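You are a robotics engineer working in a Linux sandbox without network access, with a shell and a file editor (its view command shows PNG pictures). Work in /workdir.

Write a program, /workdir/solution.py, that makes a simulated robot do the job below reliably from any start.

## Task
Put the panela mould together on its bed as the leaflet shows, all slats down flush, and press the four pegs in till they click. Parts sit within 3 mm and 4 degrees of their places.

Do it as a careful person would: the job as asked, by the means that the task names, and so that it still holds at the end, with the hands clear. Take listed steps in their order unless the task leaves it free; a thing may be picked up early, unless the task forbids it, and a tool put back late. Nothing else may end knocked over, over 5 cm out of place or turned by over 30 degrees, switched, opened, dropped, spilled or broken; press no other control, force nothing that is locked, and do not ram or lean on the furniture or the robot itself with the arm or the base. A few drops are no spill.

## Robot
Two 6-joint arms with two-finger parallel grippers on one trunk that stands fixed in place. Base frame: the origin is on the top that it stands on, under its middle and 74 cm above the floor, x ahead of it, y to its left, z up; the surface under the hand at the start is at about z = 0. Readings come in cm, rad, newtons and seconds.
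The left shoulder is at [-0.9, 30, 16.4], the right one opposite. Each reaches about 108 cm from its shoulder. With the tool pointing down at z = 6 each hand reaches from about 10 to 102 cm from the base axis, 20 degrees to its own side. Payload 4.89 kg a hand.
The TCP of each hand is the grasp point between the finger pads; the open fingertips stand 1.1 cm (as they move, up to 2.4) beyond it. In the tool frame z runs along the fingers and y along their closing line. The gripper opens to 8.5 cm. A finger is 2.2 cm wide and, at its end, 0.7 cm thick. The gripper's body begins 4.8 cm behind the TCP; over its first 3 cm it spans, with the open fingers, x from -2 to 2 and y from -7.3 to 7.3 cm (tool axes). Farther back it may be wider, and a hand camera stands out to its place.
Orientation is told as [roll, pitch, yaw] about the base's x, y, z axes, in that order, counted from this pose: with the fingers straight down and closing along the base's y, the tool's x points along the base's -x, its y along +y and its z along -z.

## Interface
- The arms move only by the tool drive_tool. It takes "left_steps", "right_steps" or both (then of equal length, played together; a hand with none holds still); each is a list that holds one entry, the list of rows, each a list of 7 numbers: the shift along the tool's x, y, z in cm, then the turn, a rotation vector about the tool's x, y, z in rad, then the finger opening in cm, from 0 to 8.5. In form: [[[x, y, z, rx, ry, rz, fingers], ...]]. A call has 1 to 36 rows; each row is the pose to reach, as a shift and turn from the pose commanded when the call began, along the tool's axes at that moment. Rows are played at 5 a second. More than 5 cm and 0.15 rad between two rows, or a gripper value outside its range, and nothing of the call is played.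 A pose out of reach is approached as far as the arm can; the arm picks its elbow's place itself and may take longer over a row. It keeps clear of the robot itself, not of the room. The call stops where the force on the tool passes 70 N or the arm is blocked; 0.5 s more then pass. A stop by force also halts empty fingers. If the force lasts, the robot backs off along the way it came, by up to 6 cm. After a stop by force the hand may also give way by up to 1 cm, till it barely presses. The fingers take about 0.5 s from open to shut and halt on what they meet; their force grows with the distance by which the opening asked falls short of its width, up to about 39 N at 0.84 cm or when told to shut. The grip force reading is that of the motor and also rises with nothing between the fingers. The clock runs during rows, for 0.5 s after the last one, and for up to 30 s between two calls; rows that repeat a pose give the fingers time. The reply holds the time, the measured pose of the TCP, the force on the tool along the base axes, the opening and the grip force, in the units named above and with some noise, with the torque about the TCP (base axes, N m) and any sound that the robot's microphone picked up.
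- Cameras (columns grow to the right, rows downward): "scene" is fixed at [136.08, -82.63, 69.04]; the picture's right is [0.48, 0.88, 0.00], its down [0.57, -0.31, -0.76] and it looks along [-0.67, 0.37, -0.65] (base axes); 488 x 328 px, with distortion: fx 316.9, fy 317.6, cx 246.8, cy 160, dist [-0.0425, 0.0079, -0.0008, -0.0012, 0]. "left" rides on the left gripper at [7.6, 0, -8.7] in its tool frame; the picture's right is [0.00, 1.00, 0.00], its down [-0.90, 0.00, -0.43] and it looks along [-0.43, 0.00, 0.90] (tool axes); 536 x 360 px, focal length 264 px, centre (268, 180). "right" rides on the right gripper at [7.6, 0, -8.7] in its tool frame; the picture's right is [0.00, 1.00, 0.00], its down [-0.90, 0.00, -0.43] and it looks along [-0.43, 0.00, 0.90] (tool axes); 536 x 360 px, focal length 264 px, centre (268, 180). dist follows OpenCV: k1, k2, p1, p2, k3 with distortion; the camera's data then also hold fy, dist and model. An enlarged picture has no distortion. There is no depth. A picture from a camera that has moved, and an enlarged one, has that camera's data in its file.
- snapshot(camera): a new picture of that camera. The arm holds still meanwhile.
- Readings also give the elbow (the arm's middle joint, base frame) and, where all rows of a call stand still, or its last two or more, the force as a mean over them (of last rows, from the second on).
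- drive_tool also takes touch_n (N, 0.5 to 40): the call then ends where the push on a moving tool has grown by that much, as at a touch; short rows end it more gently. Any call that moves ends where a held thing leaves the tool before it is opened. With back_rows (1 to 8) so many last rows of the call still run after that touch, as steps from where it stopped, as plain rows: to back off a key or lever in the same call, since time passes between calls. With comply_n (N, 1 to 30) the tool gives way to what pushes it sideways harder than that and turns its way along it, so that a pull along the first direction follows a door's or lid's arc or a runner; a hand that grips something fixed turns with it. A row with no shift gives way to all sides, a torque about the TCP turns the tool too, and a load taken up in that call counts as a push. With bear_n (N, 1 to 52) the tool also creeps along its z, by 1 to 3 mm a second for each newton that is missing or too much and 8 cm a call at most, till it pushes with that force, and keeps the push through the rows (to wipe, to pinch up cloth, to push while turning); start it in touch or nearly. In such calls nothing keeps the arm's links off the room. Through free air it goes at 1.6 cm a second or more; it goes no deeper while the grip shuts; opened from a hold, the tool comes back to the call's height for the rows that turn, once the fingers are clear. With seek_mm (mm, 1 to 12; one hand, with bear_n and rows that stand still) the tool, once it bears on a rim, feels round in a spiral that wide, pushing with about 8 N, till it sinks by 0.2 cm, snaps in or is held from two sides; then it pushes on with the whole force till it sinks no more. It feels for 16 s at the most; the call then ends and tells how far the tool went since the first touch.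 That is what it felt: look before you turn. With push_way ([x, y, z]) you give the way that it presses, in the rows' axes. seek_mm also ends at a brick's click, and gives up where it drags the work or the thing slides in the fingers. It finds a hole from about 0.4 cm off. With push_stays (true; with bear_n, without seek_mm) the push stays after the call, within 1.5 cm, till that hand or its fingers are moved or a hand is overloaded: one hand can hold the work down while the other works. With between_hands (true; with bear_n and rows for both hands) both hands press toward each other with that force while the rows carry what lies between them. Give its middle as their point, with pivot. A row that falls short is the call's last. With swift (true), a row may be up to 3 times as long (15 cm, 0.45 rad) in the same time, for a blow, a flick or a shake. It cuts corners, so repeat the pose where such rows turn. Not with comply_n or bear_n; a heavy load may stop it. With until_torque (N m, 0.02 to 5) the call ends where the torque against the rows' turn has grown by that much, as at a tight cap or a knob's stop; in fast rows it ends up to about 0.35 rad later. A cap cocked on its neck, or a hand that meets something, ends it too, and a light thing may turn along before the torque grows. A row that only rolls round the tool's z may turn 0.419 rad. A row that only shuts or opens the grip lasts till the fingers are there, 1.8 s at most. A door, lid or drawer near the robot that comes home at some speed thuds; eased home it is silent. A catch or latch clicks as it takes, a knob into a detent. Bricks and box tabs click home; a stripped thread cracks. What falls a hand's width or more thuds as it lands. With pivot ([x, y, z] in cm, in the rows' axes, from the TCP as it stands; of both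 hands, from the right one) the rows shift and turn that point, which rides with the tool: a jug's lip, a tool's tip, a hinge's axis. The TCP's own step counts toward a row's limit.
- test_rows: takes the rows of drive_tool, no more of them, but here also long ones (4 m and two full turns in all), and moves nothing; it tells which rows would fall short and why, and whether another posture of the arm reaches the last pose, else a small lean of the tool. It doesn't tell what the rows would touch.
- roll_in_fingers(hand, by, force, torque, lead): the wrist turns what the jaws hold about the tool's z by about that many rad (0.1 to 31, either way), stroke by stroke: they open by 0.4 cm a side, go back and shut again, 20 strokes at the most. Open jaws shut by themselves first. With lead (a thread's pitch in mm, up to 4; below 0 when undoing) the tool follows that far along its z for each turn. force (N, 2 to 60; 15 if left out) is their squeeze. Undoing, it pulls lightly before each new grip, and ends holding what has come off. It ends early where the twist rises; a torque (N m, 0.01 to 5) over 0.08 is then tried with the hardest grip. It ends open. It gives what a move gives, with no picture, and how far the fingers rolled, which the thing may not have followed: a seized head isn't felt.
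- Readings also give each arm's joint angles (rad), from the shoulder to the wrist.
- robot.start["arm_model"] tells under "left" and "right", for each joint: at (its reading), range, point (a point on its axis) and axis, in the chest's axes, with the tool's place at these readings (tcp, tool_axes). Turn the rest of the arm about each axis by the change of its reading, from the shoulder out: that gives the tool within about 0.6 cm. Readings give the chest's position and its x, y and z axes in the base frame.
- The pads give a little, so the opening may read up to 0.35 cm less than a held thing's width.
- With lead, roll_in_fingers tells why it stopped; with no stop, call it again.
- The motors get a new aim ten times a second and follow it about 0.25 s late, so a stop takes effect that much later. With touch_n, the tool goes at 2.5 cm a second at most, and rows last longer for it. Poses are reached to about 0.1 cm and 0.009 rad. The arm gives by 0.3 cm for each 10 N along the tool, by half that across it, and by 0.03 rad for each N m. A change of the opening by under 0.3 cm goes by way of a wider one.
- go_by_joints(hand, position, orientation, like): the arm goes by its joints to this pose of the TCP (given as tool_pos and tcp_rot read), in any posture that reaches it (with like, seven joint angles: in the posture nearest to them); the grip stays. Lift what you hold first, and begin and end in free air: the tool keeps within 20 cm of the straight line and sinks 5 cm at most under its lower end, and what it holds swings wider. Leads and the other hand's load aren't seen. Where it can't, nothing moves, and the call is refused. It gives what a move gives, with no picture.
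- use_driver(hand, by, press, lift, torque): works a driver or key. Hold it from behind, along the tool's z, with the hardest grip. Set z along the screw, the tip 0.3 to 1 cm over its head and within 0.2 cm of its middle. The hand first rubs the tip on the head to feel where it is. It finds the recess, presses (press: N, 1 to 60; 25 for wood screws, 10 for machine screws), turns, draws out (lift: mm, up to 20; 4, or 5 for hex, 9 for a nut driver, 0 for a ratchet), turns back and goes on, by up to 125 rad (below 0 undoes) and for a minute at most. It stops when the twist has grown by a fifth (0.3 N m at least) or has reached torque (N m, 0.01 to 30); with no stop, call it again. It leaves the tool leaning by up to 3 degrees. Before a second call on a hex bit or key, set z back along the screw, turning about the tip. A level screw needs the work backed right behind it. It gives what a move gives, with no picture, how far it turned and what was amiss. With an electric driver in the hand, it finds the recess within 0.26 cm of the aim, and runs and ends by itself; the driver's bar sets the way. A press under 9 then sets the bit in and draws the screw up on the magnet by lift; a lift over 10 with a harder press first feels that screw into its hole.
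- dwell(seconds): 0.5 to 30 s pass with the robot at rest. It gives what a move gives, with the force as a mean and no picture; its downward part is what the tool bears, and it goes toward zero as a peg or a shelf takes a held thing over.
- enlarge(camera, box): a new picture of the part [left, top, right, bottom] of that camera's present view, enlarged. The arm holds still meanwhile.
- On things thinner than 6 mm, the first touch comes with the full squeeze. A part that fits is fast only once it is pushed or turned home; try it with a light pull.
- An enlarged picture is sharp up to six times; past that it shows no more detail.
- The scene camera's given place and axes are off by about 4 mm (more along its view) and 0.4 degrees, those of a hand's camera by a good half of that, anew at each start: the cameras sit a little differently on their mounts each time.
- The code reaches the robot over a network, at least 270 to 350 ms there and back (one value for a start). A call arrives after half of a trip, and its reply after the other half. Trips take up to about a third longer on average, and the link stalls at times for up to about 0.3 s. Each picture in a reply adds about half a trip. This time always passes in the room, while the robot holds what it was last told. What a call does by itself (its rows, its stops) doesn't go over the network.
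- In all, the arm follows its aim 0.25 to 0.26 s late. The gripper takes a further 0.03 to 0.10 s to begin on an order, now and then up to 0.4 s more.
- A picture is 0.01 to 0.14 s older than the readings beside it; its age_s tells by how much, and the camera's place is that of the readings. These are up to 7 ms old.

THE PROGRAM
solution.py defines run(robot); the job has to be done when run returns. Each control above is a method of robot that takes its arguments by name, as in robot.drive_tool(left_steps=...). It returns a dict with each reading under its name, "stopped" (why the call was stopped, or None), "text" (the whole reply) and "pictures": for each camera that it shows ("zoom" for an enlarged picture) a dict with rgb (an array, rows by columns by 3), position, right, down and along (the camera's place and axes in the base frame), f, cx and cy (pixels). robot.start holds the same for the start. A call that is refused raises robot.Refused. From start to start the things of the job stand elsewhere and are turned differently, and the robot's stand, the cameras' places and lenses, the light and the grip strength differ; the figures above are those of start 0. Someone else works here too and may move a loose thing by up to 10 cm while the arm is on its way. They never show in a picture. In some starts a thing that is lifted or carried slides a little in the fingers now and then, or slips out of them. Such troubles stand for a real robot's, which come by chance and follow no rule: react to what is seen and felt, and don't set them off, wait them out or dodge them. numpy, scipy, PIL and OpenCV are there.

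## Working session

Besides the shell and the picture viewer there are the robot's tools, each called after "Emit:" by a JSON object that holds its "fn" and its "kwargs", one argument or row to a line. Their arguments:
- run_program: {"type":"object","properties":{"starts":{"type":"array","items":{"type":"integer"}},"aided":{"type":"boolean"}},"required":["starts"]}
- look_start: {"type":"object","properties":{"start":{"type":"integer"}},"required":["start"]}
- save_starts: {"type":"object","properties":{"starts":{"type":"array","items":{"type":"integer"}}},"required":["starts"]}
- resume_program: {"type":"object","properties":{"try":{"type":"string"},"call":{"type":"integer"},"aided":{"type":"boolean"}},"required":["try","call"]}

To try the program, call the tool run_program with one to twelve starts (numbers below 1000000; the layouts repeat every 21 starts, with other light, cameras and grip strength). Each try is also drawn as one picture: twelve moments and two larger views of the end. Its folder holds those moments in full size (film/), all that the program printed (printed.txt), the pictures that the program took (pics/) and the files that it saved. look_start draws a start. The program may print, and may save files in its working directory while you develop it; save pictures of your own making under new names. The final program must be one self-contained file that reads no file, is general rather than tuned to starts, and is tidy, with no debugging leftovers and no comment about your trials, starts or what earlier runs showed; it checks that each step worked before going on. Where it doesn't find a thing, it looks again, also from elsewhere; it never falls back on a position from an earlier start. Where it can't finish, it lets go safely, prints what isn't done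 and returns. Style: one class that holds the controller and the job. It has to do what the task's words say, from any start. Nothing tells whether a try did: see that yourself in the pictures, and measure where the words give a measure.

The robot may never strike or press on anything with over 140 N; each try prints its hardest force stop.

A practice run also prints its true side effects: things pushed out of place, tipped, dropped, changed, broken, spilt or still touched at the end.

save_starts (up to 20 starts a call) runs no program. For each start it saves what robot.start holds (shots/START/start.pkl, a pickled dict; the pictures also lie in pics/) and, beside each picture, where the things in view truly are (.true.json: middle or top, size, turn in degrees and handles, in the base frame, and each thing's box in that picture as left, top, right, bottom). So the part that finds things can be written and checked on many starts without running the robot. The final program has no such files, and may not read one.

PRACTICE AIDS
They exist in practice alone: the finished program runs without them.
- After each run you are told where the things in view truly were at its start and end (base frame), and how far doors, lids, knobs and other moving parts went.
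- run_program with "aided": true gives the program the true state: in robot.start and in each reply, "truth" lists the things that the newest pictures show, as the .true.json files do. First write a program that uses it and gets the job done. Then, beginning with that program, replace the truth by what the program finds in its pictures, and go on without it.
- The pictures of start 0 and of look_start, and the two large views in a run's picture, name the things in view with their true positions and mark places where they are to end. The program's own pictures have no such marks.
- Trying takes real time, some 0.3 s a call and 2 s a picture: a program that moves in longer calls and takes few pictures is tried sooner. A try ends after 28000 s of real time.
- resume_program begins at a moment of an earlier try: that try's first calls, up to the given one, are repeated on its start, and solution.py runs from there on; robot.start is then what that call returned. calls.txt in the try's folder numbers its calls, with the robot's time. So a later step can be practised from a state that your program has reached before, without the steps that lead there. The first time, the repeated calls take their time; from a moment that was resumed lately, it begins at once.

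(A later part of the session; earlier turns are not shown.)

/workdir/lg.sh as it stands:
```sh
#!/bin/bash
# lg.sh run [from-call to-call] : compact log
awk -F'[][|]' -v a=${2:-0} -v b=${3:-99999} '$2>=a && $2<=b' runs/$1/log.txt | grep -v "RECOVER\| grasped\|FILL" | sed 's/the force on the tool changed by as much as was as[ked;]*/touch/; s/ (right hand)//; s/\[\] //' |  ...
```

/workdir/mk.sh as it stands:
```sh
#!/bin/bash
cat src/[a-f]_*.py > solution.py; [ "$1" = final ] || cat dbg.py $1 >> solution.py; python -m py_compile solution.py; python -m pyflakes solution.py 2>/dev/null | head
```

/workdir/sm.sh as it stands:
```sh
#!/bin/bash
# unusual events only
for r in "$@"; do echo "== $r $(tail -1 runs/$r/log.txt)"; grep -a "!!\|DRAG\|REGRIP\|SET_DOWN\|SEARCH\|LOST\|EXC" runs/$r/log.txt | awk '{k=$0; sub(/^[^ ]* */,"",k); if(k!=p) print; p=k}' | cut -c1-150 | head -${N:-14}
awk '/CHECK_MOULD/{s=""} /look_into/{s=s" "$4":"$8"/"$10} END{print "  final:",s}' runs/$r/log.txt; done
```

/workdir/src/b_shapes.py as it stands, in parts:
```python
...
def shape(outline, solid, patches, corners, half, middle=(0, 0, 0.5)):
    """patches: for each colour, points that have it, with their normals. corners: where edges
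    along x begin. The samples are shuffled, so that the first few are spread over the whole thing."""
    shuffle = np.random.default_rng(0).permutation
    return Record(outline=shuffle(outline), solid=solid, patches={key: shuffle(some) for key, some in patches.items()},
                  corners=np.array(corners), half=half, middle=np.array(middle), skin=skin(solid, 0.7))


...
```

```bash
cd /workdir && ./lg.sh 028_start2007 355 600 200 | grep -v "stop stopped in row 5"; grep -a "take_in" runs/028_start2007/log.txt | sed 's/ [lce][a-z ]\{3\}([^)]*)[0-9.]*//g' | cut -c1-230 | head -24; grep -a heard runs/028_start2007/log.txt | cut -c1-150
```

```text
[355|777|180]  take_in #36 4  end (38.47 -23.97 2.81|h63.4 t0.1)0.85 [0, 0, 1, 3]
[358|786|180]  grasp right (39.73 -21.45 5.49|h-116.6 t179.9) w2.2 o4.2 cost1.5 grip (2.82 0.00 2.68|h180.0 t180.0)
[369|798|182]   in hand #37 ['l', 'r', 's'] score 0.81 slid [-0.    0.12  0.05] [-0.06 -0.05 -0.1 ]
[374|810|182]  let_go right (55.12 -30.97 4.88|h45.2 t0.2)
[379|814|183]  look_into #38 end  True lrs score 0.83 misfit 0.15 [-0.01 -0.09  0.  ] [-0.45 -0.05  0.28]
[388|838|190]  take_in #39 4  peg(75.66 -31.30 5.98|h-12.2 t0.2)0.79 [0, 0, 0, 3]
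[391|846|190]  grasp right (75.66 -31.30 7.17|h176.9 t179.8) w2.0 o4.0 cost0.1 grip (0.00 0.00 1.19|h180.0 t180.0)
[402|857|191]   in hand #40 ['l', 'r', 's'] score 0.65 slid [0.01 0.02 0.18] [ 0.17 -0.09 -0.09]
[405|866|191]  let_go right (64.28 -53.07 10.24|h0.1 t0.1)
[410|870|192]  look_into #41 peg False lrs score 0.69 misfit 2.57 [-0.03  0.07  2.57] [-1.47 -0.62  4.21]
[410|870|192]  PRESS (64.30 -53.05 10.27|h135.0 t0.0)
[416|882|192]      ['heard: snap'] (64.30 -53.01 11.12|h-179.9 t179.8) [-5.7, 1.8, 20.7] 0.01
[426|904|197]  take_in #42 4  peg(73.68 -67.89 1.09|h33.3 t101.9)0.69 [0, 0, 0, 2]
[429|912|198]  grasp right (73.76 -67.83 3.10|h38.6 t171.9) w2.0 o4.0 cost8.0 grip (-1.94 0.00 -0.52|h0.0 t70.0)
[433|921|198]   !! pick the peg slipped out of the right hand 
[433|921|198] LOOK_FOR_LOST
[441|936|204]  take_in #43 4 anyhow peg(79.05 -47.21 1.12|h-90.8 t83.5)0.57 peg(71.51 -69.11 1.19|h-140.3 t114.6)0.68 [0, 0, 0, 2]
[449|960|211]  take_in #44 4  peg(71.50 -69.10 1.19|h-147.2 t114.6)0.81 [0, 0, 0, 2]
[453|972|211]  grasp right (71.94 -68.93 3.23|h-158.4 t165.4) w2.0 o4.0 cost7.4 grip (-2.05 0.00 -0.41|h0.0 t80.0)
[457|980|211] SET_DOWN
[460|992|211]  let_go right (42.08 -15.27 2.20|h-59.5 t82.8)
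[470|1011|218]  take_in #45 4  peg(42.08 -15.24 2.10|h-80.9 t83.2)0.65 [0, 0, 0, 2]
[474|1025|218]  grasp right (42.27 -15.57 3.92|h120.6 t156.8) w2.0 o4.0 cost2.7 grip (-1.77 0.00 0.59|h180.0 t120.0)
[485|1038|219]   in hand #46 ['l', 'r', 's'] score 0.59 slid [ 0.12 -0.06 -0.25] [ 0.97 -0.18 -0.35]
[488|1048|219]  let_go right (48.80 -37.51 10.32|h-75.0 t0.1)
[493|1051|220]  look_into #47 peg False lrs score 0.63 misfit 2.62 [0.   0.02 2.62] [-0.38 -0.28  1.75]
[493|1051|220]  PRESS (48.73 -37.50 10.32|h135.0 t0.0)
[499|1068|220]      ['heard: snap'] (48.88 -37.54 11.09|h180.0 t179.9) [-4.6, 1.0, 15.6] 0.0
[509|1091|227]  take_in #48 4  peg(79.02 -47.23 1.10|h-113.0 t83.2)0.75 [0, 0, 0, 1]
[512|1104|228]  grasp right (81.57 -46.23 2.99|h-158.7 t173.2) w1.0 o1.7 cost9.8 grip (2.20 0.00 -2.50|h180.0 t90.0)
[516|1112|228] SET_DOWN
[518|1120|229]  let_go right (41.95 -15.24 2.25|h62.2 t83.2)
[529|1144|234]  take_in #49 4  peg(41.35 -14.78 2.09|h-139.2 t83.2)0.79 [0, 0, 0, 1]
[532|1154|235]  grasp right (41.14 -15.09 3.92|h-124.7 t156.8) w2.0 o4.0 cost2.8 grip (1.77 0.00 0.59|h180.0 t120.0)
[544|1170|236]   in hand #50 ['l', 'r', 's'] score 0.64 slid [-0.04 -0.03 -0.05] [0.18 0.61 0.15]
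[547|1179|236]  let_go right (77.15 -40.12 10.21|h60.1 t0.1)
[552|1182|236]  look_into #51 peg False lrs score 0.69 misfit 2.52 [ 0.03 -0.    2.52] [ 0.33  0.1  -5.8 ]
[552|1182|236]  PRESS (77.16 -40.18 10.22|h135.0 t0.0)
[558|1198|236]      ['heard: snap'] (77.23 -40.18 11.06|h-179.7 t179.9) [-3.4, 0.2, 21.3] 0.0
[559|1200|236] SEARCH
[586|1276|242]  take_in #52 10   [0, 0, 0, 0]
[586|1276|247]  take_in #53 10 anyhow  [0, 0, 0, 0]
[31|64|14]  take_in #1 12  [0, 2, 2, 0]
[31|64|31]  take_in #2 12  peg(75.68 -31.32 5.98|h-9.0 t0.3)0.67 peg(97.73 -53.99 2.15|h-164.2 t82.0)0.66 peg(73.69 -67.85 1.15|h24.4 t102.6)0.63 peg(79.03 -47.22 1.07|h-77.6 t89.4)0.42 [3, 2, 2, 4]
[49|123|42]  take_in #3 4  peg(97.75 -54.01 2.10|h173.5 t82.3)0.63 peg(73.66 -67.92 1.08|h1.5 t102.0)0.74 peg(79.01 -47.18 1.08|h-100.6 t83.5)0.67 [3, 2, 2, 4]
[79|174|48]  take_in #6 4  peg(97.75 -54.00 2.14|h172.0 t82.2)0.65 [2, 2, 2, 4]
[95|211|81]  take_in #7 4 anyhow peg(79.00 -47.20 1.14|h-103.3 t82.7)0.63 [2, 2, 2, 3]
[104|256|85]  take_in #8 4  [2, 2, 2, 3]
[134|309|96]  take_in #11 4  peg(73.64 -67.91 1.11|h11.1 t101.7)0.66 peg(79.00 -47.21 1.05|h-92.9 t84.1)0.63 [1, 2, 2, 3]
[197|432|110]  take_in #18 4  [0, 2, 2, 3]
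[230|493|118]  take_in #21 4  [0, 1, 2, 3]
[257|560|143]  take_in #27 4 anyhow [0, 1, 2, 3]
[265|591|148]  take_in #28 4  [0, 1, 2, 3]
[281|626|160]  take_in #29 4 anyhow [0, 1, 2, 3]
[289|653|164]  take_in #30 4  [0, 1, 2, 3]
[322|715|172]  take_in #33 4  [0, 0, 2, 3]
[355|777|180]  take_in #36 4  [0, 0, 1, 3]
[388|838|190]  take_in #39 4  peg(75.66 -31.30 5.98|h-12.2 t0.2)0.79 [0, 0, 0, 3]
[426|904|197]  take_in #42 4  peg(73.68 -67.89 1.09|h33.3 t101.9)0.69 [0, 0, 0, 2]
[441|936|204]  take_in #43 4 anyhow peg(79.05 -47.21 1.12|h-90.8 t83.5)0.57 peg(71.51 -69.11 1.19|h-140.3 t114.6)0.68 [0, 0, 0, 2]
[449|960|211]  take_in #44 4  peg(71.50 -69.10 1.19|h-147.2 t114.6)0.81 [0, 0, 0, 2]
[470|1011|218]  take_in #45 4  peg(42.08 -15.24 2.10|h-80.9 t83.2)0.65 [0, 0, 0, 2]
[509|1091|227]  take_in #48 4  peg(79.02 -47.23 1.10|h-113.0 t83.2)0.75 [0, 0, 0, 1]
[529|1144|234]  take_in #49 4  peg(41.35 -14.78 2.09|h-139.2 t83.2)0.79 [0, 0, 0, 1]
[586|1276|242]  take_in #52 10   [0, 0, 0, 0]
[586|1276|247]  take_in #53 10 anyhow  [0, 0, 0, 0]
[88|196|49]      ['heard: thud, thud'] (87.36 -69.45 9.01|h40.9 t179.3) [-0.2, -0.3, 0.2] 8.49
[416|882|192]      ['heard: snap'] (64.30 -53.01 11.12|h-179.9 t179.8) [-5.7, 1.8, 20.7] 0.01
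[499|1068|220]      ['heard: snap'] (48.88 -37.54 11.09|h180.0 t179.9) [-4.6, 1.0, 15.6] 0.0
[558|1198|236]      ['heard: snap'] (77.23 -40.18 11.06|h-179.7 t179.9) [-3.4, 0.2, 21.3] 0.0
```

```bash
cd /workdir && awk -F'[][|]' '$2>=79 && $2<=134' runs/028_start2007/log.txt | cut -c1-260; sed -n 82,92p runs/028_start2007/calls.txt; python rp.py 028_start2007 6 7; python -c "
import cv2;I=cv2.imread('v/a.png');print(I.shape);cv2.imwrite('v/a.png',cv2.resize(I,None,fx=1600/I.shape[1],fy=1600/I.shape[1],interpolation=cv2.INTER_AREA))"
```

```text
[79|174|48]  take_in #6 4  long(92.60 -64.89 2.81|h-139.2 t0.9)0.71 long(95.70 -66.64 2.79|h44.2 t0.2)0.69 peg(97.75 -54.00 2.14|h172.0 t82.2)0.65 [2, 2, 2, 4]
[83|186|49]  grasp right (87.50 -69.33 4.61|h40.8 t179.1) w1.2 o2.4 cost1.3 grip (6.76 0.00 1.80|h180.0 t180.0)
[86|193|49]  grasped right w 1.19 err [-0.13 -0.04 -0.03] [0.4, 0.4, 0.0]
[87|195|49]   !! pick the long slat slipped out of the right hand 
[87|195|49] RECOVER
[87|195|49] LOOK_FOR_LOST
[88|196|49]      ['heard: thud, thud'] (87.36 -69.45 9.01|h40.9 t179.3) [-0.2, -0.3, 0.2] 8.49
[95|211|81]  take_in #7 4 anyhow long(95.71 -66.64 2.78|h44.2 t0.1)0.63 long(90.74 -63.25 1.60|h-139.7 t90.0)0.64 peg(79.00 -47.20 1.14|h-103.3 t82.7)0.63 [2, 2, 2, 3]
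[95|211|81] FILL long slat (62.95 -38.84 4.90|h135.0 t0.0)
[104|256|85]  take_in #8 4  long(95.70 -66.64 2.80|h44.2 t0.4)0.72 long(90.74 -63.25 1.60|h-139.7 t90.2)0.73 [2, 2, 2, 3]
[107|261|86]  grasp right (95.54 -66.62 4.51|h-134.0 t163.7) w1.2 o3.2 cost0.9 grip (-0.10 0.00 1.72|h180.0 t165.0)
[110|268|86]  grasped right w 1.21 err [-0.03  0.01 -0.02] [0.0, -0.9, 0.0]
[118|275|88]   in hand #9 ['l', 'r', 's'] score 0.71 slid [-0.04  0.01 -0.04] [-0.43  0.04  0.16]
[121|286|88]  let_go right (62.89 -38.88 4.93|h135.1 t0.3)
[126|289|89]  look_into #10 long True lrs score 0.71 misfit 0.07 [0.03 0.06 0.01] [0.72 0.03 0.  ]
[126|289|89] FILL long slat (67.33 -34.46 4.90|h135.0 t0.0)
[134|309|96]  take_in #11 4  long(90.74 -63.27 1.60|h-139.7 t90.1)0.74 peg(73.64 -67.91 1.11|h11.1 t101.7)0.66 peg(79.00 -47.21 1.05|h-92.9 t84.1)0.63 [1, 2, 2, 3]
82 186.4 s enlarge
83 187.0 s enlarge
84 189.2 s drive_tool
85 191.3 s drive_tool
86 192.8 s drive_tool
87 194.6 s drive_tool
88 196.5 s drive_tool
89 200.0 s drive_tool
90 200.3 s enlarge
91 205.3 s drive_tool
92 205.7 s enlarge
(720, 2144, 3)
```

View /workdir/v/a.png

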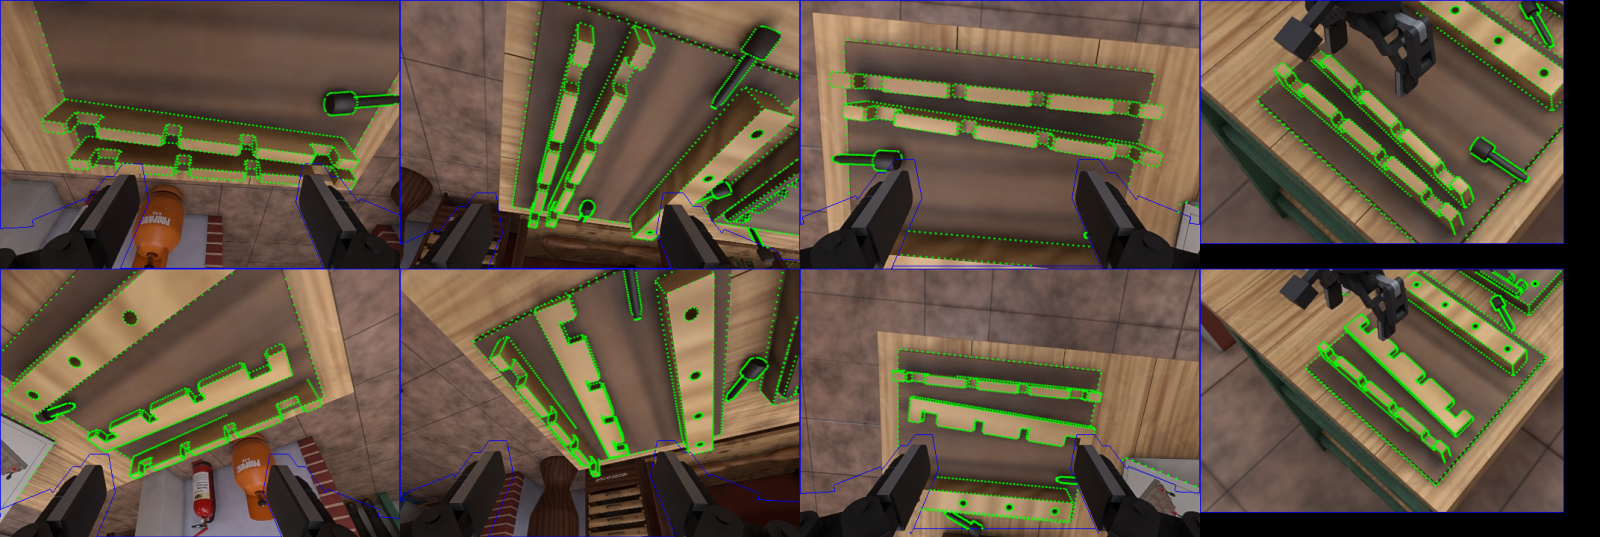

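```bash
cd /workdir && N=12 ./sm.sh 028_start200[1-689] 028_start2010 | cut -c1-190; grep -a nearby runs/028*/log.txt | cut -c1-170 | head -20
```

```text
== 028_start200[1-689] 
runs/028_start2001/log.txt:[248|470|78]   !! pick the end beam slipped out of the right hand 
runs/028_start2001/log.txt:[248|470|78] LOOK_FOR_LOST
runs/028_start2001/log.txt:[274|529|89]   !! go the end beam slipped out of the right hand 
runs/028_start2001/log.txt:[274|529|89] LOOK_FOR_LOST
runs/028_start2001/log.txt:[444|848|136] SET_DOWN
runs/028_start2002/log.txt:[49|120|40]   !! MOVED #3 bed (62.00 -41.61 -0.00|h-44.9 t0.0) (61.93 -41.45 0.00|h-45.0 t0.0)
runs/028_start2002/log.txt:[136|274|56]   !! MOVED #12 bed (61.93 -41.45 0.00|h-45.0 t0.0) (61.99 -41.63 0.00|h-44.9 t0.0)
runs/028_start2002/log.txt:[213|397|71] REGRIP
runs/028_start2003/log.txt:[127|270|58] SET_DOWN
runs/028_start2003/log.txt:[140|305|61]   !! MOVED #11 bed (64.25 -43.39 0.00|h137.0 t0.0) (64.16 -43.29 0.00|h137.0 t0.0)
runs/028_start2004/log.txt:[49|121|41]   !! MOVED #3 rack (86.71 -59.81 0.00|h45.1 t0.0) (86.64 -59.69 -0.00|h45.0 t0.0)
runs/028_start2004/log.txt:[117|244|66] REGRIP
  final:  long:0.66/0.06 long:0.65/0.09 long:0.63/0.09 cros:0.78/0.07 cros:0.73/0.07 end:0.70/0.10 end:0.74/0.07 peg:0.71/0.21 peg:0.70/0.12 peg:0.69/0.15 peg:0.71/0.07
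== 028_start2010 [430|800|111] END maxrss 270
[143|291|56]   !! MOVED #12 board (39.29 -17.65 -0.00|h45.2 t0.0) (39.44 -17.77 -0.00|h45.0 t0.0)
  final:  long:0.65/0.06 long:0.65/0.07 long:0.69/0.07 cros:0.75/0.04 cros:0.76/0.06 end:0.72/0.09 end:0.76/0.10 peg:0.72/0.08 peg:0.67/0.09 peg:0.71/0.09 peg:0.70/0.16tail: option used in invalid context -- 1
```

Emit:
{"fn": "run_program", "kwargs": {
  "starts": [2011,2012,2013,2014,2015,2016,2017,2018,2019,2020,2021]
}}

```text
start 2011: the program ran to its end; ended at 1072 s after 554 calls; force stops 0; side effects: none; picture: runs/029_start2011/film.png
truly, at the start (base frame, cm): panela mould bed middle [62.9, -38.9, 2.2], turned 135.0 degrees; long slat middle [87.0, -70.8, 2.8], turned 47.0 degrees; long slat middle [89.5, -62.6, 2.8], turned -135.0 degrees; long slat middle [85.6, -58.7, 2.8], turned -135.0 degrees; cross slat middle [44.6, -28.3, 2.8], turned 27.0 degrees; end beam middle [44.6, -17.7, 2.8], turned -135.0 degrees; cross slat middle [32.7, -2.3, 1.8], turned 54.0 degrees; end beam middle [37.8, -17.0, 2.8], turned -134.0 degrees; locking peg middle [97.9, -70.7, 3.5], turned 146.0 degrees; locking peg middle [68.1, -63.3, 3.5], turned -180.0 degrees; locking peg middle [77.9, -26.4, 3.5], turned 29.0 degrees; locking peg middle [78.0, -49.3, 1.4], turned -138.0 degrees; mould leaflet middle [36.8, -56.3, 13.3], turned 120.0 degrees; cross slat board middle [42.1, -15.2, 0.5], turned 135.0 degrees
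truly, at the end (base frame, cm): panela mould bed middle [62.9, -38.9, 2.2], turned 135.0 degrees; long slat middle [67.4, -34.5, 4.9], turned -45.0 degrees; long slat middle [63.0, -38.9, 4.9], turned -45.0 degrees; long slat middle [58.6, -43.3, 4.9], turned -45.0 degrees; cross slat middle [65.4, -41.3, 4.9], turned 45.0 degrees; end beam middle [70.8, -46.6, 4.9], turned -135.0 degrees; cross slat middle [60.6, -36.4, 4.9], turned 45.0 degrees; end beam middle [55.2, -31.2, 4.9], turned -135.0 degrees; locking peg middle [77.2, -40.2, 5.2], turned 179.0 degrees; locking peg middle [64.3, -53.1, 5.2], turned -175.0 degrees; locking peg middle [48.7, -37.6, 5.2], turned 15.0 degrees; locking peg middle [61.6, -24.7, 5.2], turned -51.0 degrees; long slat board middle [86.6, -59.7, 2.3], turned 135.0 degrees; mould leaflet middle [36.8, -56.3, 13.3], turned 120.0 degrees
Trying again: the right hand did not get hold of the end beam.
Trying again: the end beam slipped out of the right hand.
Trying again: the end beam slipped out of the right hand.
All slats are flush and all pegs are home.

start 2012: the program ran to its end; ended at 1127 s after 579 calls; force stops 0; side effects: none; picture: runs/029_start2012/film.png
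truly, at the start (base frame, cm): panela mould bed middle [60.7, -42.3, 2.2], turned 136.0 degrees; long slat middle [89.5, -70.4, 2.8], turned -131.0 degrees; long slat middle [91.8, -61.7, 2.8], turned -138.0 degrees; long slat middle [90.2, -54.2, 2.8], turned -128.0 degrees; cross slat middle [48.9, -21.8, 2.8], turned -141.0 degrees; end beam middle [45.1, -17.2, 2.8], turned -141.0 degrees; cross slat middle [41.3, -12.5, 2.8], turned -141.0 degrees; end beam middle [35.9, -2.4, 2.7], turned -105.0 degrees; locking peg middle [80.8, -32.7, 3.5], turned -33.0 degrees; locking peg middle [72.7, -22.5, 3.5], turned -11.0 degrees; locking peg middle [68.7, -69.0, 3.5], turned -140.0 degrees; locking peg middle [70.1, -60.1, 1.4], turned 178.0 degrees; mould leaflet middle [37.0, -54.7, 13.3], turned 131.0 degrees; cross slat board middle [42.9, -14.5, 0.5], turned 129.0 degrees; red t-shirt middle [19.1, 15.5, 3.5]
truly, at the end (base frame, cm): panela mould bed middle [60.7, -42.3, 2.2], turned 135.0 degrees; long slat middle [65.0, -37.9, 4.9], turned -45.0 degrees; long slat middle [60.7, -42.3, 4.9], turned 135.0 degrees; long slat middle [56.3, -46.7, 4.9], turned 135.0 degrees; cross slat middle [58.1, -39.9, 4.9], turned -135.0 degrees; end beam middle [68.5, -50.1, 4.9], turned -135.0 degrees; cross slat middle [63.2, -44.8, 4.9], turned -134.0 degrees; end beam middle [52.8, -34.6, 4.9], turned 46.0 degrees; locking peg middle [62.1, -56.5, 5.2], turned -63.0 degrees; locking peg middle [46.4, -41.1, 5.2], turned -53.0 degrees; locking peg middle [74.9, -43.5, 5.2], turned -63.0 degrees; locking peg middle [59.2, -28.1, 5.2], turned 46.0 degrees; long slat board middle [89.1, -58.7, 2.3], turned 132.0 degrees; mould leaflet middle [37.0, -54.7, 13.3],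 turned 131.0 degrees; cross slat board middle [42.9, -14.4, 0.5], turned 129.0 degrees
Trying again: the end beam slipped out of the right hand.
Trying again: the right hand did not get hold of the end beam.
All slats are flush and all pegs are home.

start 2013: the program ran to its end; ended at 886 s after 468 calls; force stops 0; side effects: none; picture: runs/029_start2013/film.png
truly, at the start (base frame, cm): panela mould bed middle [62.9, -38.9, 2.2], turned 135.0 degrees; long slat middle [93.4, -66.4, 2.8], turned -135.0 degrees; long slat middle [89.5, -62.6, 2.8], turned -135.0 degrees; long slat middle [87.3, -33.9, 1.8], turned 133.0 degrees; cross slat middle [48.3, -13.3, 2.8], turned 33.0 degrees; end beam middle [31.6, -25.8, 2.8], turned -139.0 degrees; cross slat middle [35.9, -13.9, 2.8], turned -136.0 degrees; end beam middle [27.7, -4.1, 2.6], turned -94.0 degrees; locking peg middle [76.3, -51.3, 2.6], turned 12.0 degrees; locking peg middle [72.9, -71.0, 3.5], turned 46.0 degrees; locking peg middle [64.5, -61.7, 3.5], turned -143.0 degrees; locking peg middle [99.2, -69.2, 3.5], turned 106.0 degrees; mould leaflet middle [48.7, -65.4, 13.3], turned 134.0 degrees; cross slat board middle [37.6, -15.7, 0.5], turned 134.0 degrees; red t-shirt middle [19.1, 15.5, 3.5]
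truly, at the end (base frame, cm): panela mould bed middle [62.9, -38.9, 2.2], turned 135.0 degrees; long slat middle [67.3, -34.5, 4.9], turned 135.0 degrees; long slat middle [62.9, -38.8, 4.9], turned -45.0 degrees; long slat middle [58.5, -43.2, 4.9], turned 135.0 degrees; cross slat middle [65.4, -41.3, 4.9], turned 45.0 degrees; end beam middle [55.1, -31.1, 4.9], turned -135.0 degrees; cross slat middle [60.5, -36.4, 4.9], turned -135.0 degrees; end beam middle [70.7, -46.6, 4.9], turned -135.0 degrees; locking peg middle [61.6, -24.6, 5.2], turned 57.0 degrees; locking peg middle [64.3, -53.1, 5.2], turned 49.0 degrees; locking peg middle [48.7, -37.5, 5.2], turned -87.0 degrees; locking peg middle [77.2, -40.2, 5.2], turned 137.0 degrees; cross slat board middle [37.6, -15.7, 0.5], turned 134.0 degrees; mould leaflet middle [48.7, -65.4, 13.3], turned 134.0 degrees
Trying again: the long slat slipped out of the right hand.
All slats are flush and all pegs are home.

start 2014: the program ran to its end; ended at 832 s after 455 calls; force stops 0; side effects: none; picture: runs/029_start2014/film.png
truly, at the start (base frame, cm): panela mould bed middle [59.9, -40.2, 2.2], turned 135.0 degrees; long slat middle [93.3, -66.1, 2.8], turned -136.0 degrees; long slat middle [84.3, -68.2, 2.8], turned -128.0 degrees; long slat middle [85.6, -58.2, 2.8], turned -136.0 degrees; cross slat middle [42.7, -25.3, 2.8], turned 43.0 degrees; end beam middle [67.4, -17.9, 2.4], turned -26.0 degrees; cross slat middle [35.0, -19.8, 2.8], turned -169.0 degrees; end beam middle [34.1, -7.0, 2.8], turned 38.0 degrees; locking peg middle [94.7, -43.7, 0.8], turned -115.0 degrees; locking peg middle [67.3, -68.4, 3.5], turned 161.0 degrees; locking peg middle [95.0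, -72.2, 3.5], turned 52.0 degrees; locking peg middle [77.1, -60.3, 4.0], turned 170.0 degrees; mould leaflet middle [40.1, -57.5, 13.3], turned 125.0 degrees; cross slat board middle [42.5, -14.7, 0.5], turned 135.0 degrees; red t-shirt middle [19.1, 15.5, 3.5]
truly, at the end (base frame, cm): panela mould bed middle [59.9, -40.2, 2.2], turned 135.0 degrees; long slat middle [64.3, -35.8, 4.9], turned -46.0 degrees; long slat middle [59.9, -40.2, 4.9], turned -46.0 degrees; long slat middle [55.5, -44.5, 4.9], turned -46.0 degrees; cross slat middle [62.3, -42.7, 4.9], turned 45.0 degrees; end beam middle [52.2, -32.3, 4.9], turned 45.0 degrees; cross slat middle [57.4, -37.7, 4.9], turned -135.0 degrees; end beam middle [67.6, -48.0, 4.9], turned 45.0 degrees; locking peg middle [58.6, -26.0, 5.2], turned -28.0 degrees; locking peg middle [61.1, -54.4, 5.2], turned 170.0 degrees; locking peg middle [45.7, -38.7, 5.2], turned -90.0 degrees; locking peg middle [74.1, -41.6, 5.2], turned 164.0 degrees; cross slat board middle [42.5, -14.7, 0.5], turned 135.0 degrees; mould leaflet middle [40.1, -57.5, 13.3], turned 125.0 degrees
All slats are flush and all pegs are home.

start 2015: the program ran to its end; ended at 1044 s after 541 calls; force stops 0; side effects: none; picture: runs/029_start2015/film.png
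truly, at the start (base frame, cm): panela mould bed middle [65.5, -36.7, 2.2], turned 133.0 degrees; long slat middle [93.4, -66.4, 2.8], turned -135.0 degrees; long slat middle [89.5, -62.6, 2.8], turned -135.0 degrees; long slat middle [85.6, -58.7, 2.8], turned -135.0 degrees; cross slat middle [51.0, -20.7, 2.8], turned -130.0 degrees; end beam middle [40.0, -6.4, 2.8], turned -52.0 degrees; cross slat middle [32.3, -22.2, 2.8], turned 49.0 degrees; end beam middle [26.7, -14.9, 2.8], turned -105.0 degrees; locking peg middle [79.8, -27.1, 3.5], turned 25.0 degrees; locking peg middle [74.2, -64.5, 1.8], turned 123.0 degrees; locking peg middle [97.5, -68.9, 3.5], turned -128.0 degrees; locking peg middle [90.7, -74.8, 1.3], turned 95.0 degrees; mould leaflet middle [41.4, -61.9, 13.3], turned 131.0 degrees; cross slat board middle [40.6, -16.4, 0.5], turned 138.0 degrees; red t-shirt middle [19.1, 15.5, 3.5]
truly, at the end (base frame, cm): panela mould bed middle [65.5, -36.7, 2.2], turned 133.0 degrees; long slat middle [70.0, -32.5, 4.9], turned -47.0 degrees; long slat middle [61.0, -41.0, 4.9], turned -47.0 degrees; long slat middle [65.5, -36.7, 4.9], turned -47.0 degrees; cross slat middle [63.1, -34.2, 4.9], turned -137.0 degrees; end beam middle [57.9, -28.7, 4.9], turned -137.0 degrees; cross slat middle [67.9, -39.3, 4.9], turned 43.0 degrees; end beam middle [73.0, -44.8, 4.9], turned -137.0 degrees; locking peg middle [66.3, -50.9, 5.2], turned 45.0 degrees; locking peg middle [64.6, -22.4, 5.2], turned -172.0 degrees; locking peg middle [51.3, -34.8, 5.2], turned -107.0 degrees; locking peg middle [79.6, -38.5, 5.2], turned 176.0 degrees; cross slat board middle [40.6, -16.4, 0.5], turned 138.0 degrees; mould leaflet middle [41.4, -61.9, 13.3], turned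 131.0 degrees
Trying again: the peg slipped out of the right hand.
Trying again: the right hand did not get hold of the peg.
All slats are flush and all pegs are home.

start 2016: the program ran to its end; ended at 861 s after 467 calls; force stops 0; side effects: none; picture: runs/029_start2016/film.png
truly, at the start (base frame, cm): panela mould bed middle [66.0, -41.9, 2.2], turned 139.0 degrees; long slat middle [99.3, -64.1, 2.8], turned 53.0 degrees; long slat middle [87.8, -70.0, 2.8], turned -134.0 degrees; long slat middle [90.2, -60.8, 2.8], turned -131.0 degrees; cross slat middle [51.0, -25.2, 2.8], turned -126.0 degrees; end beam middle [43.6, -23.4, 2.8], turned -143.0 degrees; cross slat middle [44.0, -14.6, 2.8], turned -139.0 degrees; end beam middle [37.4, -1.6, 2.5], turned -51.0 degrees; locking peg middle [100.8, -55.3, 1.8], turned -29.0 degrees; locking peg middle [70.8, -65.2, 3.5], turned -129.0 degrees; locking peg middle [100.3, -69.3, 1.8], turned -65.0 degrees; locking peg middle [84.7, -37.9, 3.5], turned 48.0 degrees; mould leaflet middle [52.0, -70.4, 13.3], turned 126.0 degrees; cross slat board middle [45.6, -16.5, 0.5], turned 131.0 degrees
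truly, at the end (base frame, cm): panela mould bed middle [66.0, -41.9, 2.2], turned 139.0 degrees; long slat middle [70.2, -37.3, 4.9], turned 139.0 degrees; long slat middle [66.1, -41.9, 4.9], turned 139.0 degrees; long slat middle [62.0, -46.6, 4.9], turned -41.0 degrees; cross slat middle [68.7, -44.2, 4.9], turned -131.0 degrees; end beam middle [74.4, -49.2, 4.9], turned -131.0 degrees; cross slat middle [63.4, -39.6, 4.9], turned -131.0 degrees; end beam middle [57.8, -34.7, 4.9], turned -131.0 degrees; locking peg middle [80.3, -42.3, 5.2], turned 18.0 degrees; locking peg middle [51.8, -41.5, 5.2], turned -123.0 degrees; locking peg middle [63.7, -27.8, 5.2], turned 49.0 degrees; locking peg middle [68.3, -56.0, 5.2], turned -18.0 degrees; cross slat board middle [45.6, -16.5, 0.5], turned 131.0 degrees; long slat board middle [91.3, -61.8, 2.3], turned 139.0 degrees
Trying again: the end beam slipped out of the right hand.
All slats are flush and all pegs are home.

start 2017: the program ran to its end; ended at 799 s after 444 calls; force stops 0; side effects: none; picture: runs/029_start2017/film.png
truly, at the start (base frame, cm): panela mould bed middle [62.4, -40.0, 2.2], turned -52.0 degrees; long slat middle [93.0, -69.0, 2.8], turned -139.0 degrees; long slat middle [89.4, -64.8, 2.8], turned -139.0 degrees; long slat middle [91.3, -77.3, 1.8], turned 37.0 degrees; cross slat middle [47.6, -22.2, 2.8], turned -134.0 degrees; end beam middle [43.2, -18.1, 2.8], turned -134.0 degrees; cross slat middle [38.9, -13.9, 2.8], turned -134.0 degrees; end beam middle [36.2, -5.4, 2.8], turned -132.0 degrees; locking peg middle [82.6, -63.6, 1.8], turned 171.0 degrees; locking peg middle [72.8, -24.9, 3.5], turned 171.0 degrees; locking peg middle [78.1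, -28.0, 3.5], turned -137.0 degrees; locking peg middle [76.9, -69.9, 1.8], turned 2.0 degrees; mould leaflet middle [47.0, -67.3, 13.3], turned 139.0 degrees; cross slat board middle [40.7, -15.6, 0.5], turned 136.0 degrees; red t-shirt middle [19.1, 15.5, 3.5]
truly, at the end (base frame, cm): panela mould bed middle [62.4, -40.0, 2.2], turned -52.0 degrees; long slat middle [62.4, -40.0, 4.9], turned -53.0 degrees; long slat middle [57.5, -43.8, 4.9], turned -53.0 degrees; long slat middle [67.3, -36.3, 4.9], turned -53.0 degrees; cross slat middle [60.2, -37.3, 4.9], turned -143.0 degrees; end beam middle [69.1, -48.8, 4.9], turned -142.0 degrees; cross slat middle [64.5, -42.8, 4.9], turned -143.0 degrees; end beam middle [55.7, -31.3, 4.9], turned -143.0 degrees; locking peg middle [62.9, -25.8, 5.2], turned 50.0 degrees; locking peg middle [76.3, -43.2, 5.2], turned 141.0 degrees; locking peg middle [61.9, -54.3, 5.2], turned 142.0 degrees; locking peg middle [48.5, -36.8, 5.2], turned -96.0 degrees; long slat board middle [86.8, -61.8, 2.3], turned 131.0 degrees; mould leaflet middle [47.0, -67.3, 13.3], turned 139.0 degrees; cross slat board middle [40.7, -15.6, 0.5], turned 136.0 degrees
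All slats are flush and all pegs are home.

start 2018: the program ran to its end; ended at 855 s after 468 calls; force stops 0; side effects: none; picture: runs/029_start2018/film.png
truly, at the start (base frame, cm): panela mould bed middle [62.8, -40.1, 2.2], turned 133.0 degrees; long slat middle [91.9, -70.3, 2.8], turned 30.0 degrees; long slat middle [89.5, -62.6, 2.8], turned -135.0 degrees; long slat middle [97.4, -46.3, 1.8], turned 137.0 degrees; cross slat middle [58.4, -17.4, 2.8], turned 48.0 degrees; end beam middle [45.2, -16.5, 2.8], turned -139.0 degrees; cross slat middle [41.1, -13.2, 2.8], turned -139.0 degrees; end beam middle [36.9, -0.1, 2.6], turned 22.0 degrees; locking peg middle [87.8, -58.0, 1.8], turned -152.0 degrees; locking peg middle [81.1, -49.0, 1.8], turned 133.0 degrees; locking peg middle [77.4, -28.5, 3.5], turned 94.0 degrees; locking peg middle [77.1, -67.0, 1.8], turned -158.0 degrees; mould leaflet middle [35.0, -54.8, 13.3], turned 121.0 degrees; cross slat board middle [42.9, -13.9, 0.5], turned 131.0 degrees
truly, at the end (base frame, cm): panela mould bed middle [62.8, -40.1, 2.2], turned 133.0 degrees; long slat middle [67.4, -35.9, 4.9], turned 133.0 degrees; long slat middle [62.8, -40.1, 4.9], turned -47.0 degrees; long slat middle [58.3, -44.3, 4.9], turned 133.0 degrees; cross slat middle [65.2, -42.7, 4.9], turned 43.0 degrees; end beam middle [70.3, -48.2, 4.9], turned -137.0 degrees; cross slat middle [60.5, -37.6, 4.9], turned -137.0 degrees; end beam middle [55.4, -32.0, 4.9], turned 43.0 degrees; locking peg middle [48.7, -38.3, 5.2], turned -134.0 degrees; locking peg middle [62.0, -25.8, 5.2], turned -138.0 degrees; locking peg middle [63.7, -54.3, 5.2], turned 56.0 degrees; locking peg middle [77.0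, -41.9, 5.2], turned -39.0 degrees; cross slat board middle [42.9, -13.9, 0.5], turned 131.0 degrees; mould leaflet middle [35.0, -54.8, 13.3], turned 121.0 degrees
All slats are flush and all pegs are home.

start 2019: the program ran to its end; ended at 897 s after 484 calls; force stops 0; side effects: none; picture: runs/029_start2019/film.png
truly, at the start (base frame, cm): panela mould bed middle [62.9, -39.8, 2.2], turned -132.0 degrees; long slat middle [95.2, -70.2, 2.8], turned 54.0 degrees; long slat middle [89.7, -64.0, 2.8], turned -140.0 degrees; long slat middle [86.1, -59.9, 2.8], turned -140.0 degrees; cross slat middle [49.9, -28.1, 1.1], turned 28.0 degrees; end beam middle [41.0, -22.4, 2.8], turned 44.0 degrees; cross slat middle [38.9, -12.2, 2.8], turned -137.0 degrees; end beam middle [27.8, -2.3, 2.5], turned 173.0 degrees; locking peg middle [85.2, -34.4, 3.5], turned -165.0 degrees; locking peg middle [75.5, -49.3, 0.8], turned -179.0 degrees; locking peg middle [87.4, -53.8, 1.8], turned -51.0 degrees; locking peg middle [93.8, -44.7, 3.5], turned 42.0 degrees; mould leaflet middle [43.4, -62.8, 13.3], turned 143.0 degrees; cross slat board middle [40.6, -14.0, 0.5], turned 133.0 degrees; red t-shirt middle [19.1, 15.5, 3.5]; long slat board middle [87.1, -61.0, 2.3], turned 130.0 degrees
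truly, at the end (base frame, cm): panela mould bed middle [62.9, -39.8, 2.2], turned -132.0 degrees; long slat middle [58.2, -35.7, 4.9], turned 48.0 degrees; long slat middle [62.8, -39.8, 4.9], turned -132.0 degrees; long slat middle [67.5, -44.0, 4.9], turned -132.0 degrees; cross slat middle [65.2, -37.2, 4.9], turned -42.0 degrees; end beam middle [55.5, -48.0, 4.9], turned 138.0 degrees; cross slat middle [60.5, -42.5, 4.9], turned 138.0 degrees; end beam middle [70.2, -31.7, 4.9], turned 138.0 degrees; locking peg middle [62.3, -54.1, 5.2], turned -153.0 degrees; locking peg middle [77.0, -37.7, 5.2], turned -118.0 degrees; locking peg middle [63.5, -25.5, 5.2], turned -98.0 degrees; locking peg middle [48.8, -41.9, 5.2], turned 29.0 degrees; mould leaflet middle [43.4, -62.8, 13.3], turned 143.0 degrees; long slat board middle [87.1, -61.0, 2.3], turned 130.0 degrees
All slats are flush and all pegs are home.

start 2020: the program ran to its end; ended at 990 s after 529 calls; force stops 0; side effects: none; picture: runs/029_start2020/film.png
truly, at the start (base frame, cm): panela mould bed middle [60.7, -39.5, 2.2], turned 136.0 degrees; long slat middle [75.6, -72.3, 1.8], turned 134.0 degrees; long slat middle [93.5, -64.6, 2.8], turned -130.0 degrees; long slat middle [84.9, -56.9, 2.8], turned -136.0 degrees; cross slat middle [28.5, -5.5, 0.6], turned 46.0 degrees; end beam middle [42.9, -20.4, 2.8], turned 49.0 degrees; cross slat middle [43.8, -12.1, 2.8], turned 36.0 degrees; end beam middle [33.2, -10.9, 2.8], turned -133.0 degrees; locking peg middle [65.8, -19.4, 3.5], turned -64.0 degrees; locking peg middle [93.2, -73.8, 3.5], turned 128.0 degrees; locking peg middle [89.0, -59.4, 1.8], turned 106.0 degrees; locking peg middle [69.7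, -58.1, 1.8], turned 125.0 degrees; mould leaflet middle [49.3, -65.8, 13.3], turned 138.0 degrees; cross slat board middle [39.4, -16.8, 0.5], turned 137.0 degrees; red t-shirt middle [19.1, 15.5, 3.5]
truly, at the end (base frame, cm): panela mould bed middle [60.7, -39.5, 2.2], turned 136.0 degrees; long slat middle [65.0, -35.0, 4.9], turned 136.0 degrees; long slat middle [60.7, -39.5, 4.9], turned -44.0 degrees; long slat middle [56.4, -44.0, 4.9], turned -44.0 degrees; cross slat middle [58.2, -37.1, 4.9], turned 46.0 degrees; end beam middle [68.7, -47.1, 4.9], turned 46.0 degrees; cross slat middle [63.3, -42.0, 4.9], turned 46.0 degrees; end beam middle [52.7, -31.9, 4.9], turned -134.0 degrees; locking peg middle [62.4, -53.7, 5.2], turned -30.0 degrees; locking peg middle [46.4, -38.5, 5.2], turned 170.0 degrees; locking peg middle [74.9, -40.5, 5.2], turned -170.0 degrees; locking peg middle [59.0, -25.3, 5.2], turned -135.0 degrees; cross slat board middle [39.4, -16.8, 0.5], turned 137.0 degrees; mould leaflet middle [49.3, -65.8, 13.3], turned 138.0 degrees
All slats are flush and all pegs are home.

start 2021: the program ran to its end; ended at 830 s after 451 calls; force stops 0; side effects: none; picture: runs/029_start2021/film.png
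truly, at the start (base frame, cm): panela mould bed middle [62.2, -39.6, 2.2], turned 136.0 degrees; long slat middle [93.4, -66.4, 2.8], turned -135.0 degrees; long slat middle [82.7, -73.2, 2.8], turned 45.0 degrees; long slat middle [76.7, -68.4, 2.8], turned -137.0 degrees; cross slat middle [55.8, -15.4, 2.8], turned 43.0 degrees; end beam middle [28.0, -7.1, 1.8], turned 59.0 degrees; cross slat middle [44.4, -20.0, 2.8], turned 46.0 degrees; end beam middle [41.0, -17.2, 2.8], turned -134.0 degrees; locking peg middle [70.3, -65.6, 3.5], turned -90.0 degrees; locking peg middle [87.0, -39.7, 3.5], turned -175.0 degrees; locking peg middle [76.2, -52.2, 1.8], turned -31.0 degrees; locking peg middle [73.6, -27.6, 3.5], turned 129.0 degrees; mould leaflet middle [37.7, -55.7, 13.3], turned 147.0 degrees; cross slat board middle [42.2, -16.3, 0.5], turned 137.0 degrees; red t-shirt middle [19.1, 15.5, 3.5]
truly, at the end (base frame, cm): panela mould bed middle [62.2, -39.6, 2.2], turned 136.0 degrees; long slat middle [66.5, -35.2, 4.9], turned 136.0 degrees; long slat middle [62.2, -39.6, 4.9], turned 136.0 degrees; long slat middle [57.9, -44.0, 4.9], turned 136.0 degrees; cross slat middle [64.7, -42.0, 4.9], turned 46.0 degrees; end beam middle [54.3, -31.9, 4.9], turned 45.0 degrees; cross slat middle [59.7, -37.2, 4.9], turned 46.0 degrees; end beam middle [70.1, -47.2, 4.9], turned -134.0 degrees; locking peg middle [76.4, -40.7, 5.2], turned -55.0 degrees; locking peg middle [47.9, -38.4, 5.2], turned 160.0 degrees; locking peg middle [60.7, -25.4, 5.2], turned 136.0 degrees; locking peg middle [63.7, -53.8, 5.2], turned 143.0 degrees; cross slat board middle [42.2, -16.3, 0.5], turned 137.0 degrees; mould leaflet middle [37.7, -55.7, 13.3], turned 147.0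 degrees
truly, parts that move: snack box lid turns from 90 (shut) to 0 (open) degrees: 0 at the start, 0 to 0 on the way, 0 at the end
All slats are flush and all pegs are home.
```

```bash
cd /workdir && for s in 2011 2012 2015; do echo == $s; grep -a -B5 -A5 "did not get hold" runs/029_start$s/log.txt | grep -av "RECOVER\|FILL" | cut -c1-230; done; grep -a nearby runs/029*/log.txt | cut -c1-170 | head; grep -a "END maxrss" runs/02[89]*/log.txt | awk '{printf "%s ", $NF}'
```

```text
== 2011
[233|447|67]  let_go right (70.77 -46.53 4.93|h45.3 t0.3)
[238|450|69]  look_into #20 end  True lrs score 0.79 misfit 0.11 [ 0.08 -0.04  0.02] [0.2  0.08 0.18]
[247|475|71]  take_in #21 4  end (37.78 -16.94 2.79|h45.7 t0.2)0.81 [0, 0, 1, 4]
[250|480|72]  grasp right (35.81 -18.95 5.47|h45.7 t179.8) w2.2 o4.2 cost1.5 grip (2.82 0.00 2.68|h180.0 t180.0)
[255|490|72]   !! grasp the right hand did not get hold of the end beam 0.0
[263|505|75]  take_in #22 4  end (34.61 -8.88 2.81|h47.1 t0.2)0.80 [0, 0, 1, 4]
[266|511|76]  grasp right (32.69 -10.96 5.49|h-132.9 t179.8) w2.2 o4.2 cost1.5 grip (-2.82 0.00 2.68|h180.0 t180.0)
[269|518|76]  grasped right w 2.21 err [-0.02 -0.05 -0.02] [-0.8, -0.3, -0.6]
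== 2012
[314|619|107]    nearby board (42.88 -14.44 -0.00|h39.2 t0.0) 0.45 -> (42.91 -14.37 -0.00|h39.1 t0.0) 0.47
[314|619|109]  take_in #32 9  end (50.43 -27.80 2.12|h45.5 t73.5)0.60 [0, 0, 1, 4]
[322|643|112]  take_in #33 4  end (50.38 -27.78 2.14|h45.5 t73.9)0.72 [0, 0, 1, 4]
[325|648|112]  grasp right (59.01 -22.19 3.92|h-122.5 t126.6) w2.2 o4.2 cost5.8 grip (10.12 0.00 2.60|h180.0 t165.0)
[330|659|112]   !! grasp the right hand did not get hold of the end beam 2.51
[338|677|115]  take_in #34 4  end (50.37 -27.78 2.08|h45.6 t75.8)0.74 [0, 0, 1, 4]
[342|686|116]  grasp right (57.36 -19.92 4.73|h-142.3 t150.0) w3.6 o5.6 cost9.3 grip (10.64 2.12 -0.00|h150.0 t90.0)
[345|693|116]  grasped right w 3.62 err [0.13 0.13 0.02] [0.6, -0.4, 0.1]
== 2015
[365|666|98]      ['heard: snap'] (51.25 -34.84 11.08|h-179.8 t179.7) [-6.0, -2.7, 20.7] 0.0
[374|684|104]  take_in #33 4  peg(93.07 -74.18 1.06|h-134.4 t95.8)0.78 [0, 0, 0, 1]
[378|697|104]  grasp right (88.53 -75.33 3.67|h-165.9 t170.8) w1.0 o2.2 cost10.2 grip (-2.12 0.00 -4.92|h0.0 t75.0)
[381|704|104]    stop stopped in row 2 (right hand): the held thing left the tool; the comma [] (88.43 -75.36 4.39|h-165.7 t170.7) [-0.6, -0.3, 0.7] 0.01
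[383|707|104]   !! grasp the right hand did not get hold of the peg 0.01
[391|722|110]  take_in #34 4  peg(93.23 -75.12 1.02|h-157.5 t95.1)0.81 [0, 0, 0, 1]
[395|734|111]  grasp right (93.19 -75.13 2.97|h-168.6 t165.1) w2.0 o3.2 cost9.1 grip (-1.94 0.00 -0.22|h0.0 t70.0)
[398|740|111]  grasped right w 1.93 err [-0.06 -0.08 -0.01] [0.4, 0.2, 0.7]
runs/029_start2012/log.txt:[289|530|86]    nearby board (42.88 -14.44 -0.00|h39.2 t0.0) 0.35 -> (42.91 -14.33 -0.00|h39.0 t0.0) 0.38
runs/029_start2012/log.txt:[314|619|107]    nearby board (42.88 -14.44 -0.00|h39.2 t0.0) 0.45 -> (42.91 -14.37 -0.00|h39.1 t0.0) 0.47
326 270 270 284 281 569 462 280 279 270 325 364 457 278 277 295 263 268 278 275 286 
```

```bash
cd /workdir && ./mk.sh final && awk 'length>120' solution.py; wc -l solution.py; grep -n "open(\|pickle\|truth\|print(\|import \|^class \|TODO\|debug" solution.py; python - <<'E'
import ast,re,collections
s=open('/workdir/solution.py').read(); t=ast.parse(s)
w=collections.Counter(re.findall(r'[A-Za-z_]\w*',s))
names=[n.name for n in ast.walk(t) if isinstance(n,ast.FunctionDef)]+[x.id for n in t.body if isinstance(n,ast.Assign) for tt in n.targets for x in ast.walk(tt) if isinstance(x,ast.Name)]
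print('unused',[n for n in names if w[n]<2])
E
grep -n -i "trial\|earlier run\|start [0-9]\|layout" solution.py; cp solution.py final_a.py
```

```text
2065 solution.py
7:from contextlib import suppress
8:from functools import cache, partial
9:from itertools import product
10:from types import SimpleNamespace as Record
12:import cv2
13:import numpy as np
14:from scipy.sparse.csgraph import dijkstra
15:from scipy.spatial.transform import Rotation
1446:class MouldJob:
2033:                    print(f"No {slot.kind} is to be seen on the bench.")
2036:                print(f"Trying again: {trouble}.")
2057:            print(f"Stopping: {trouble}.")
2061:            print(f"Not in place: {', '.join(missing)}." if missing else "All slats are flush and all pegs are home.")
unused ['__init__']
```

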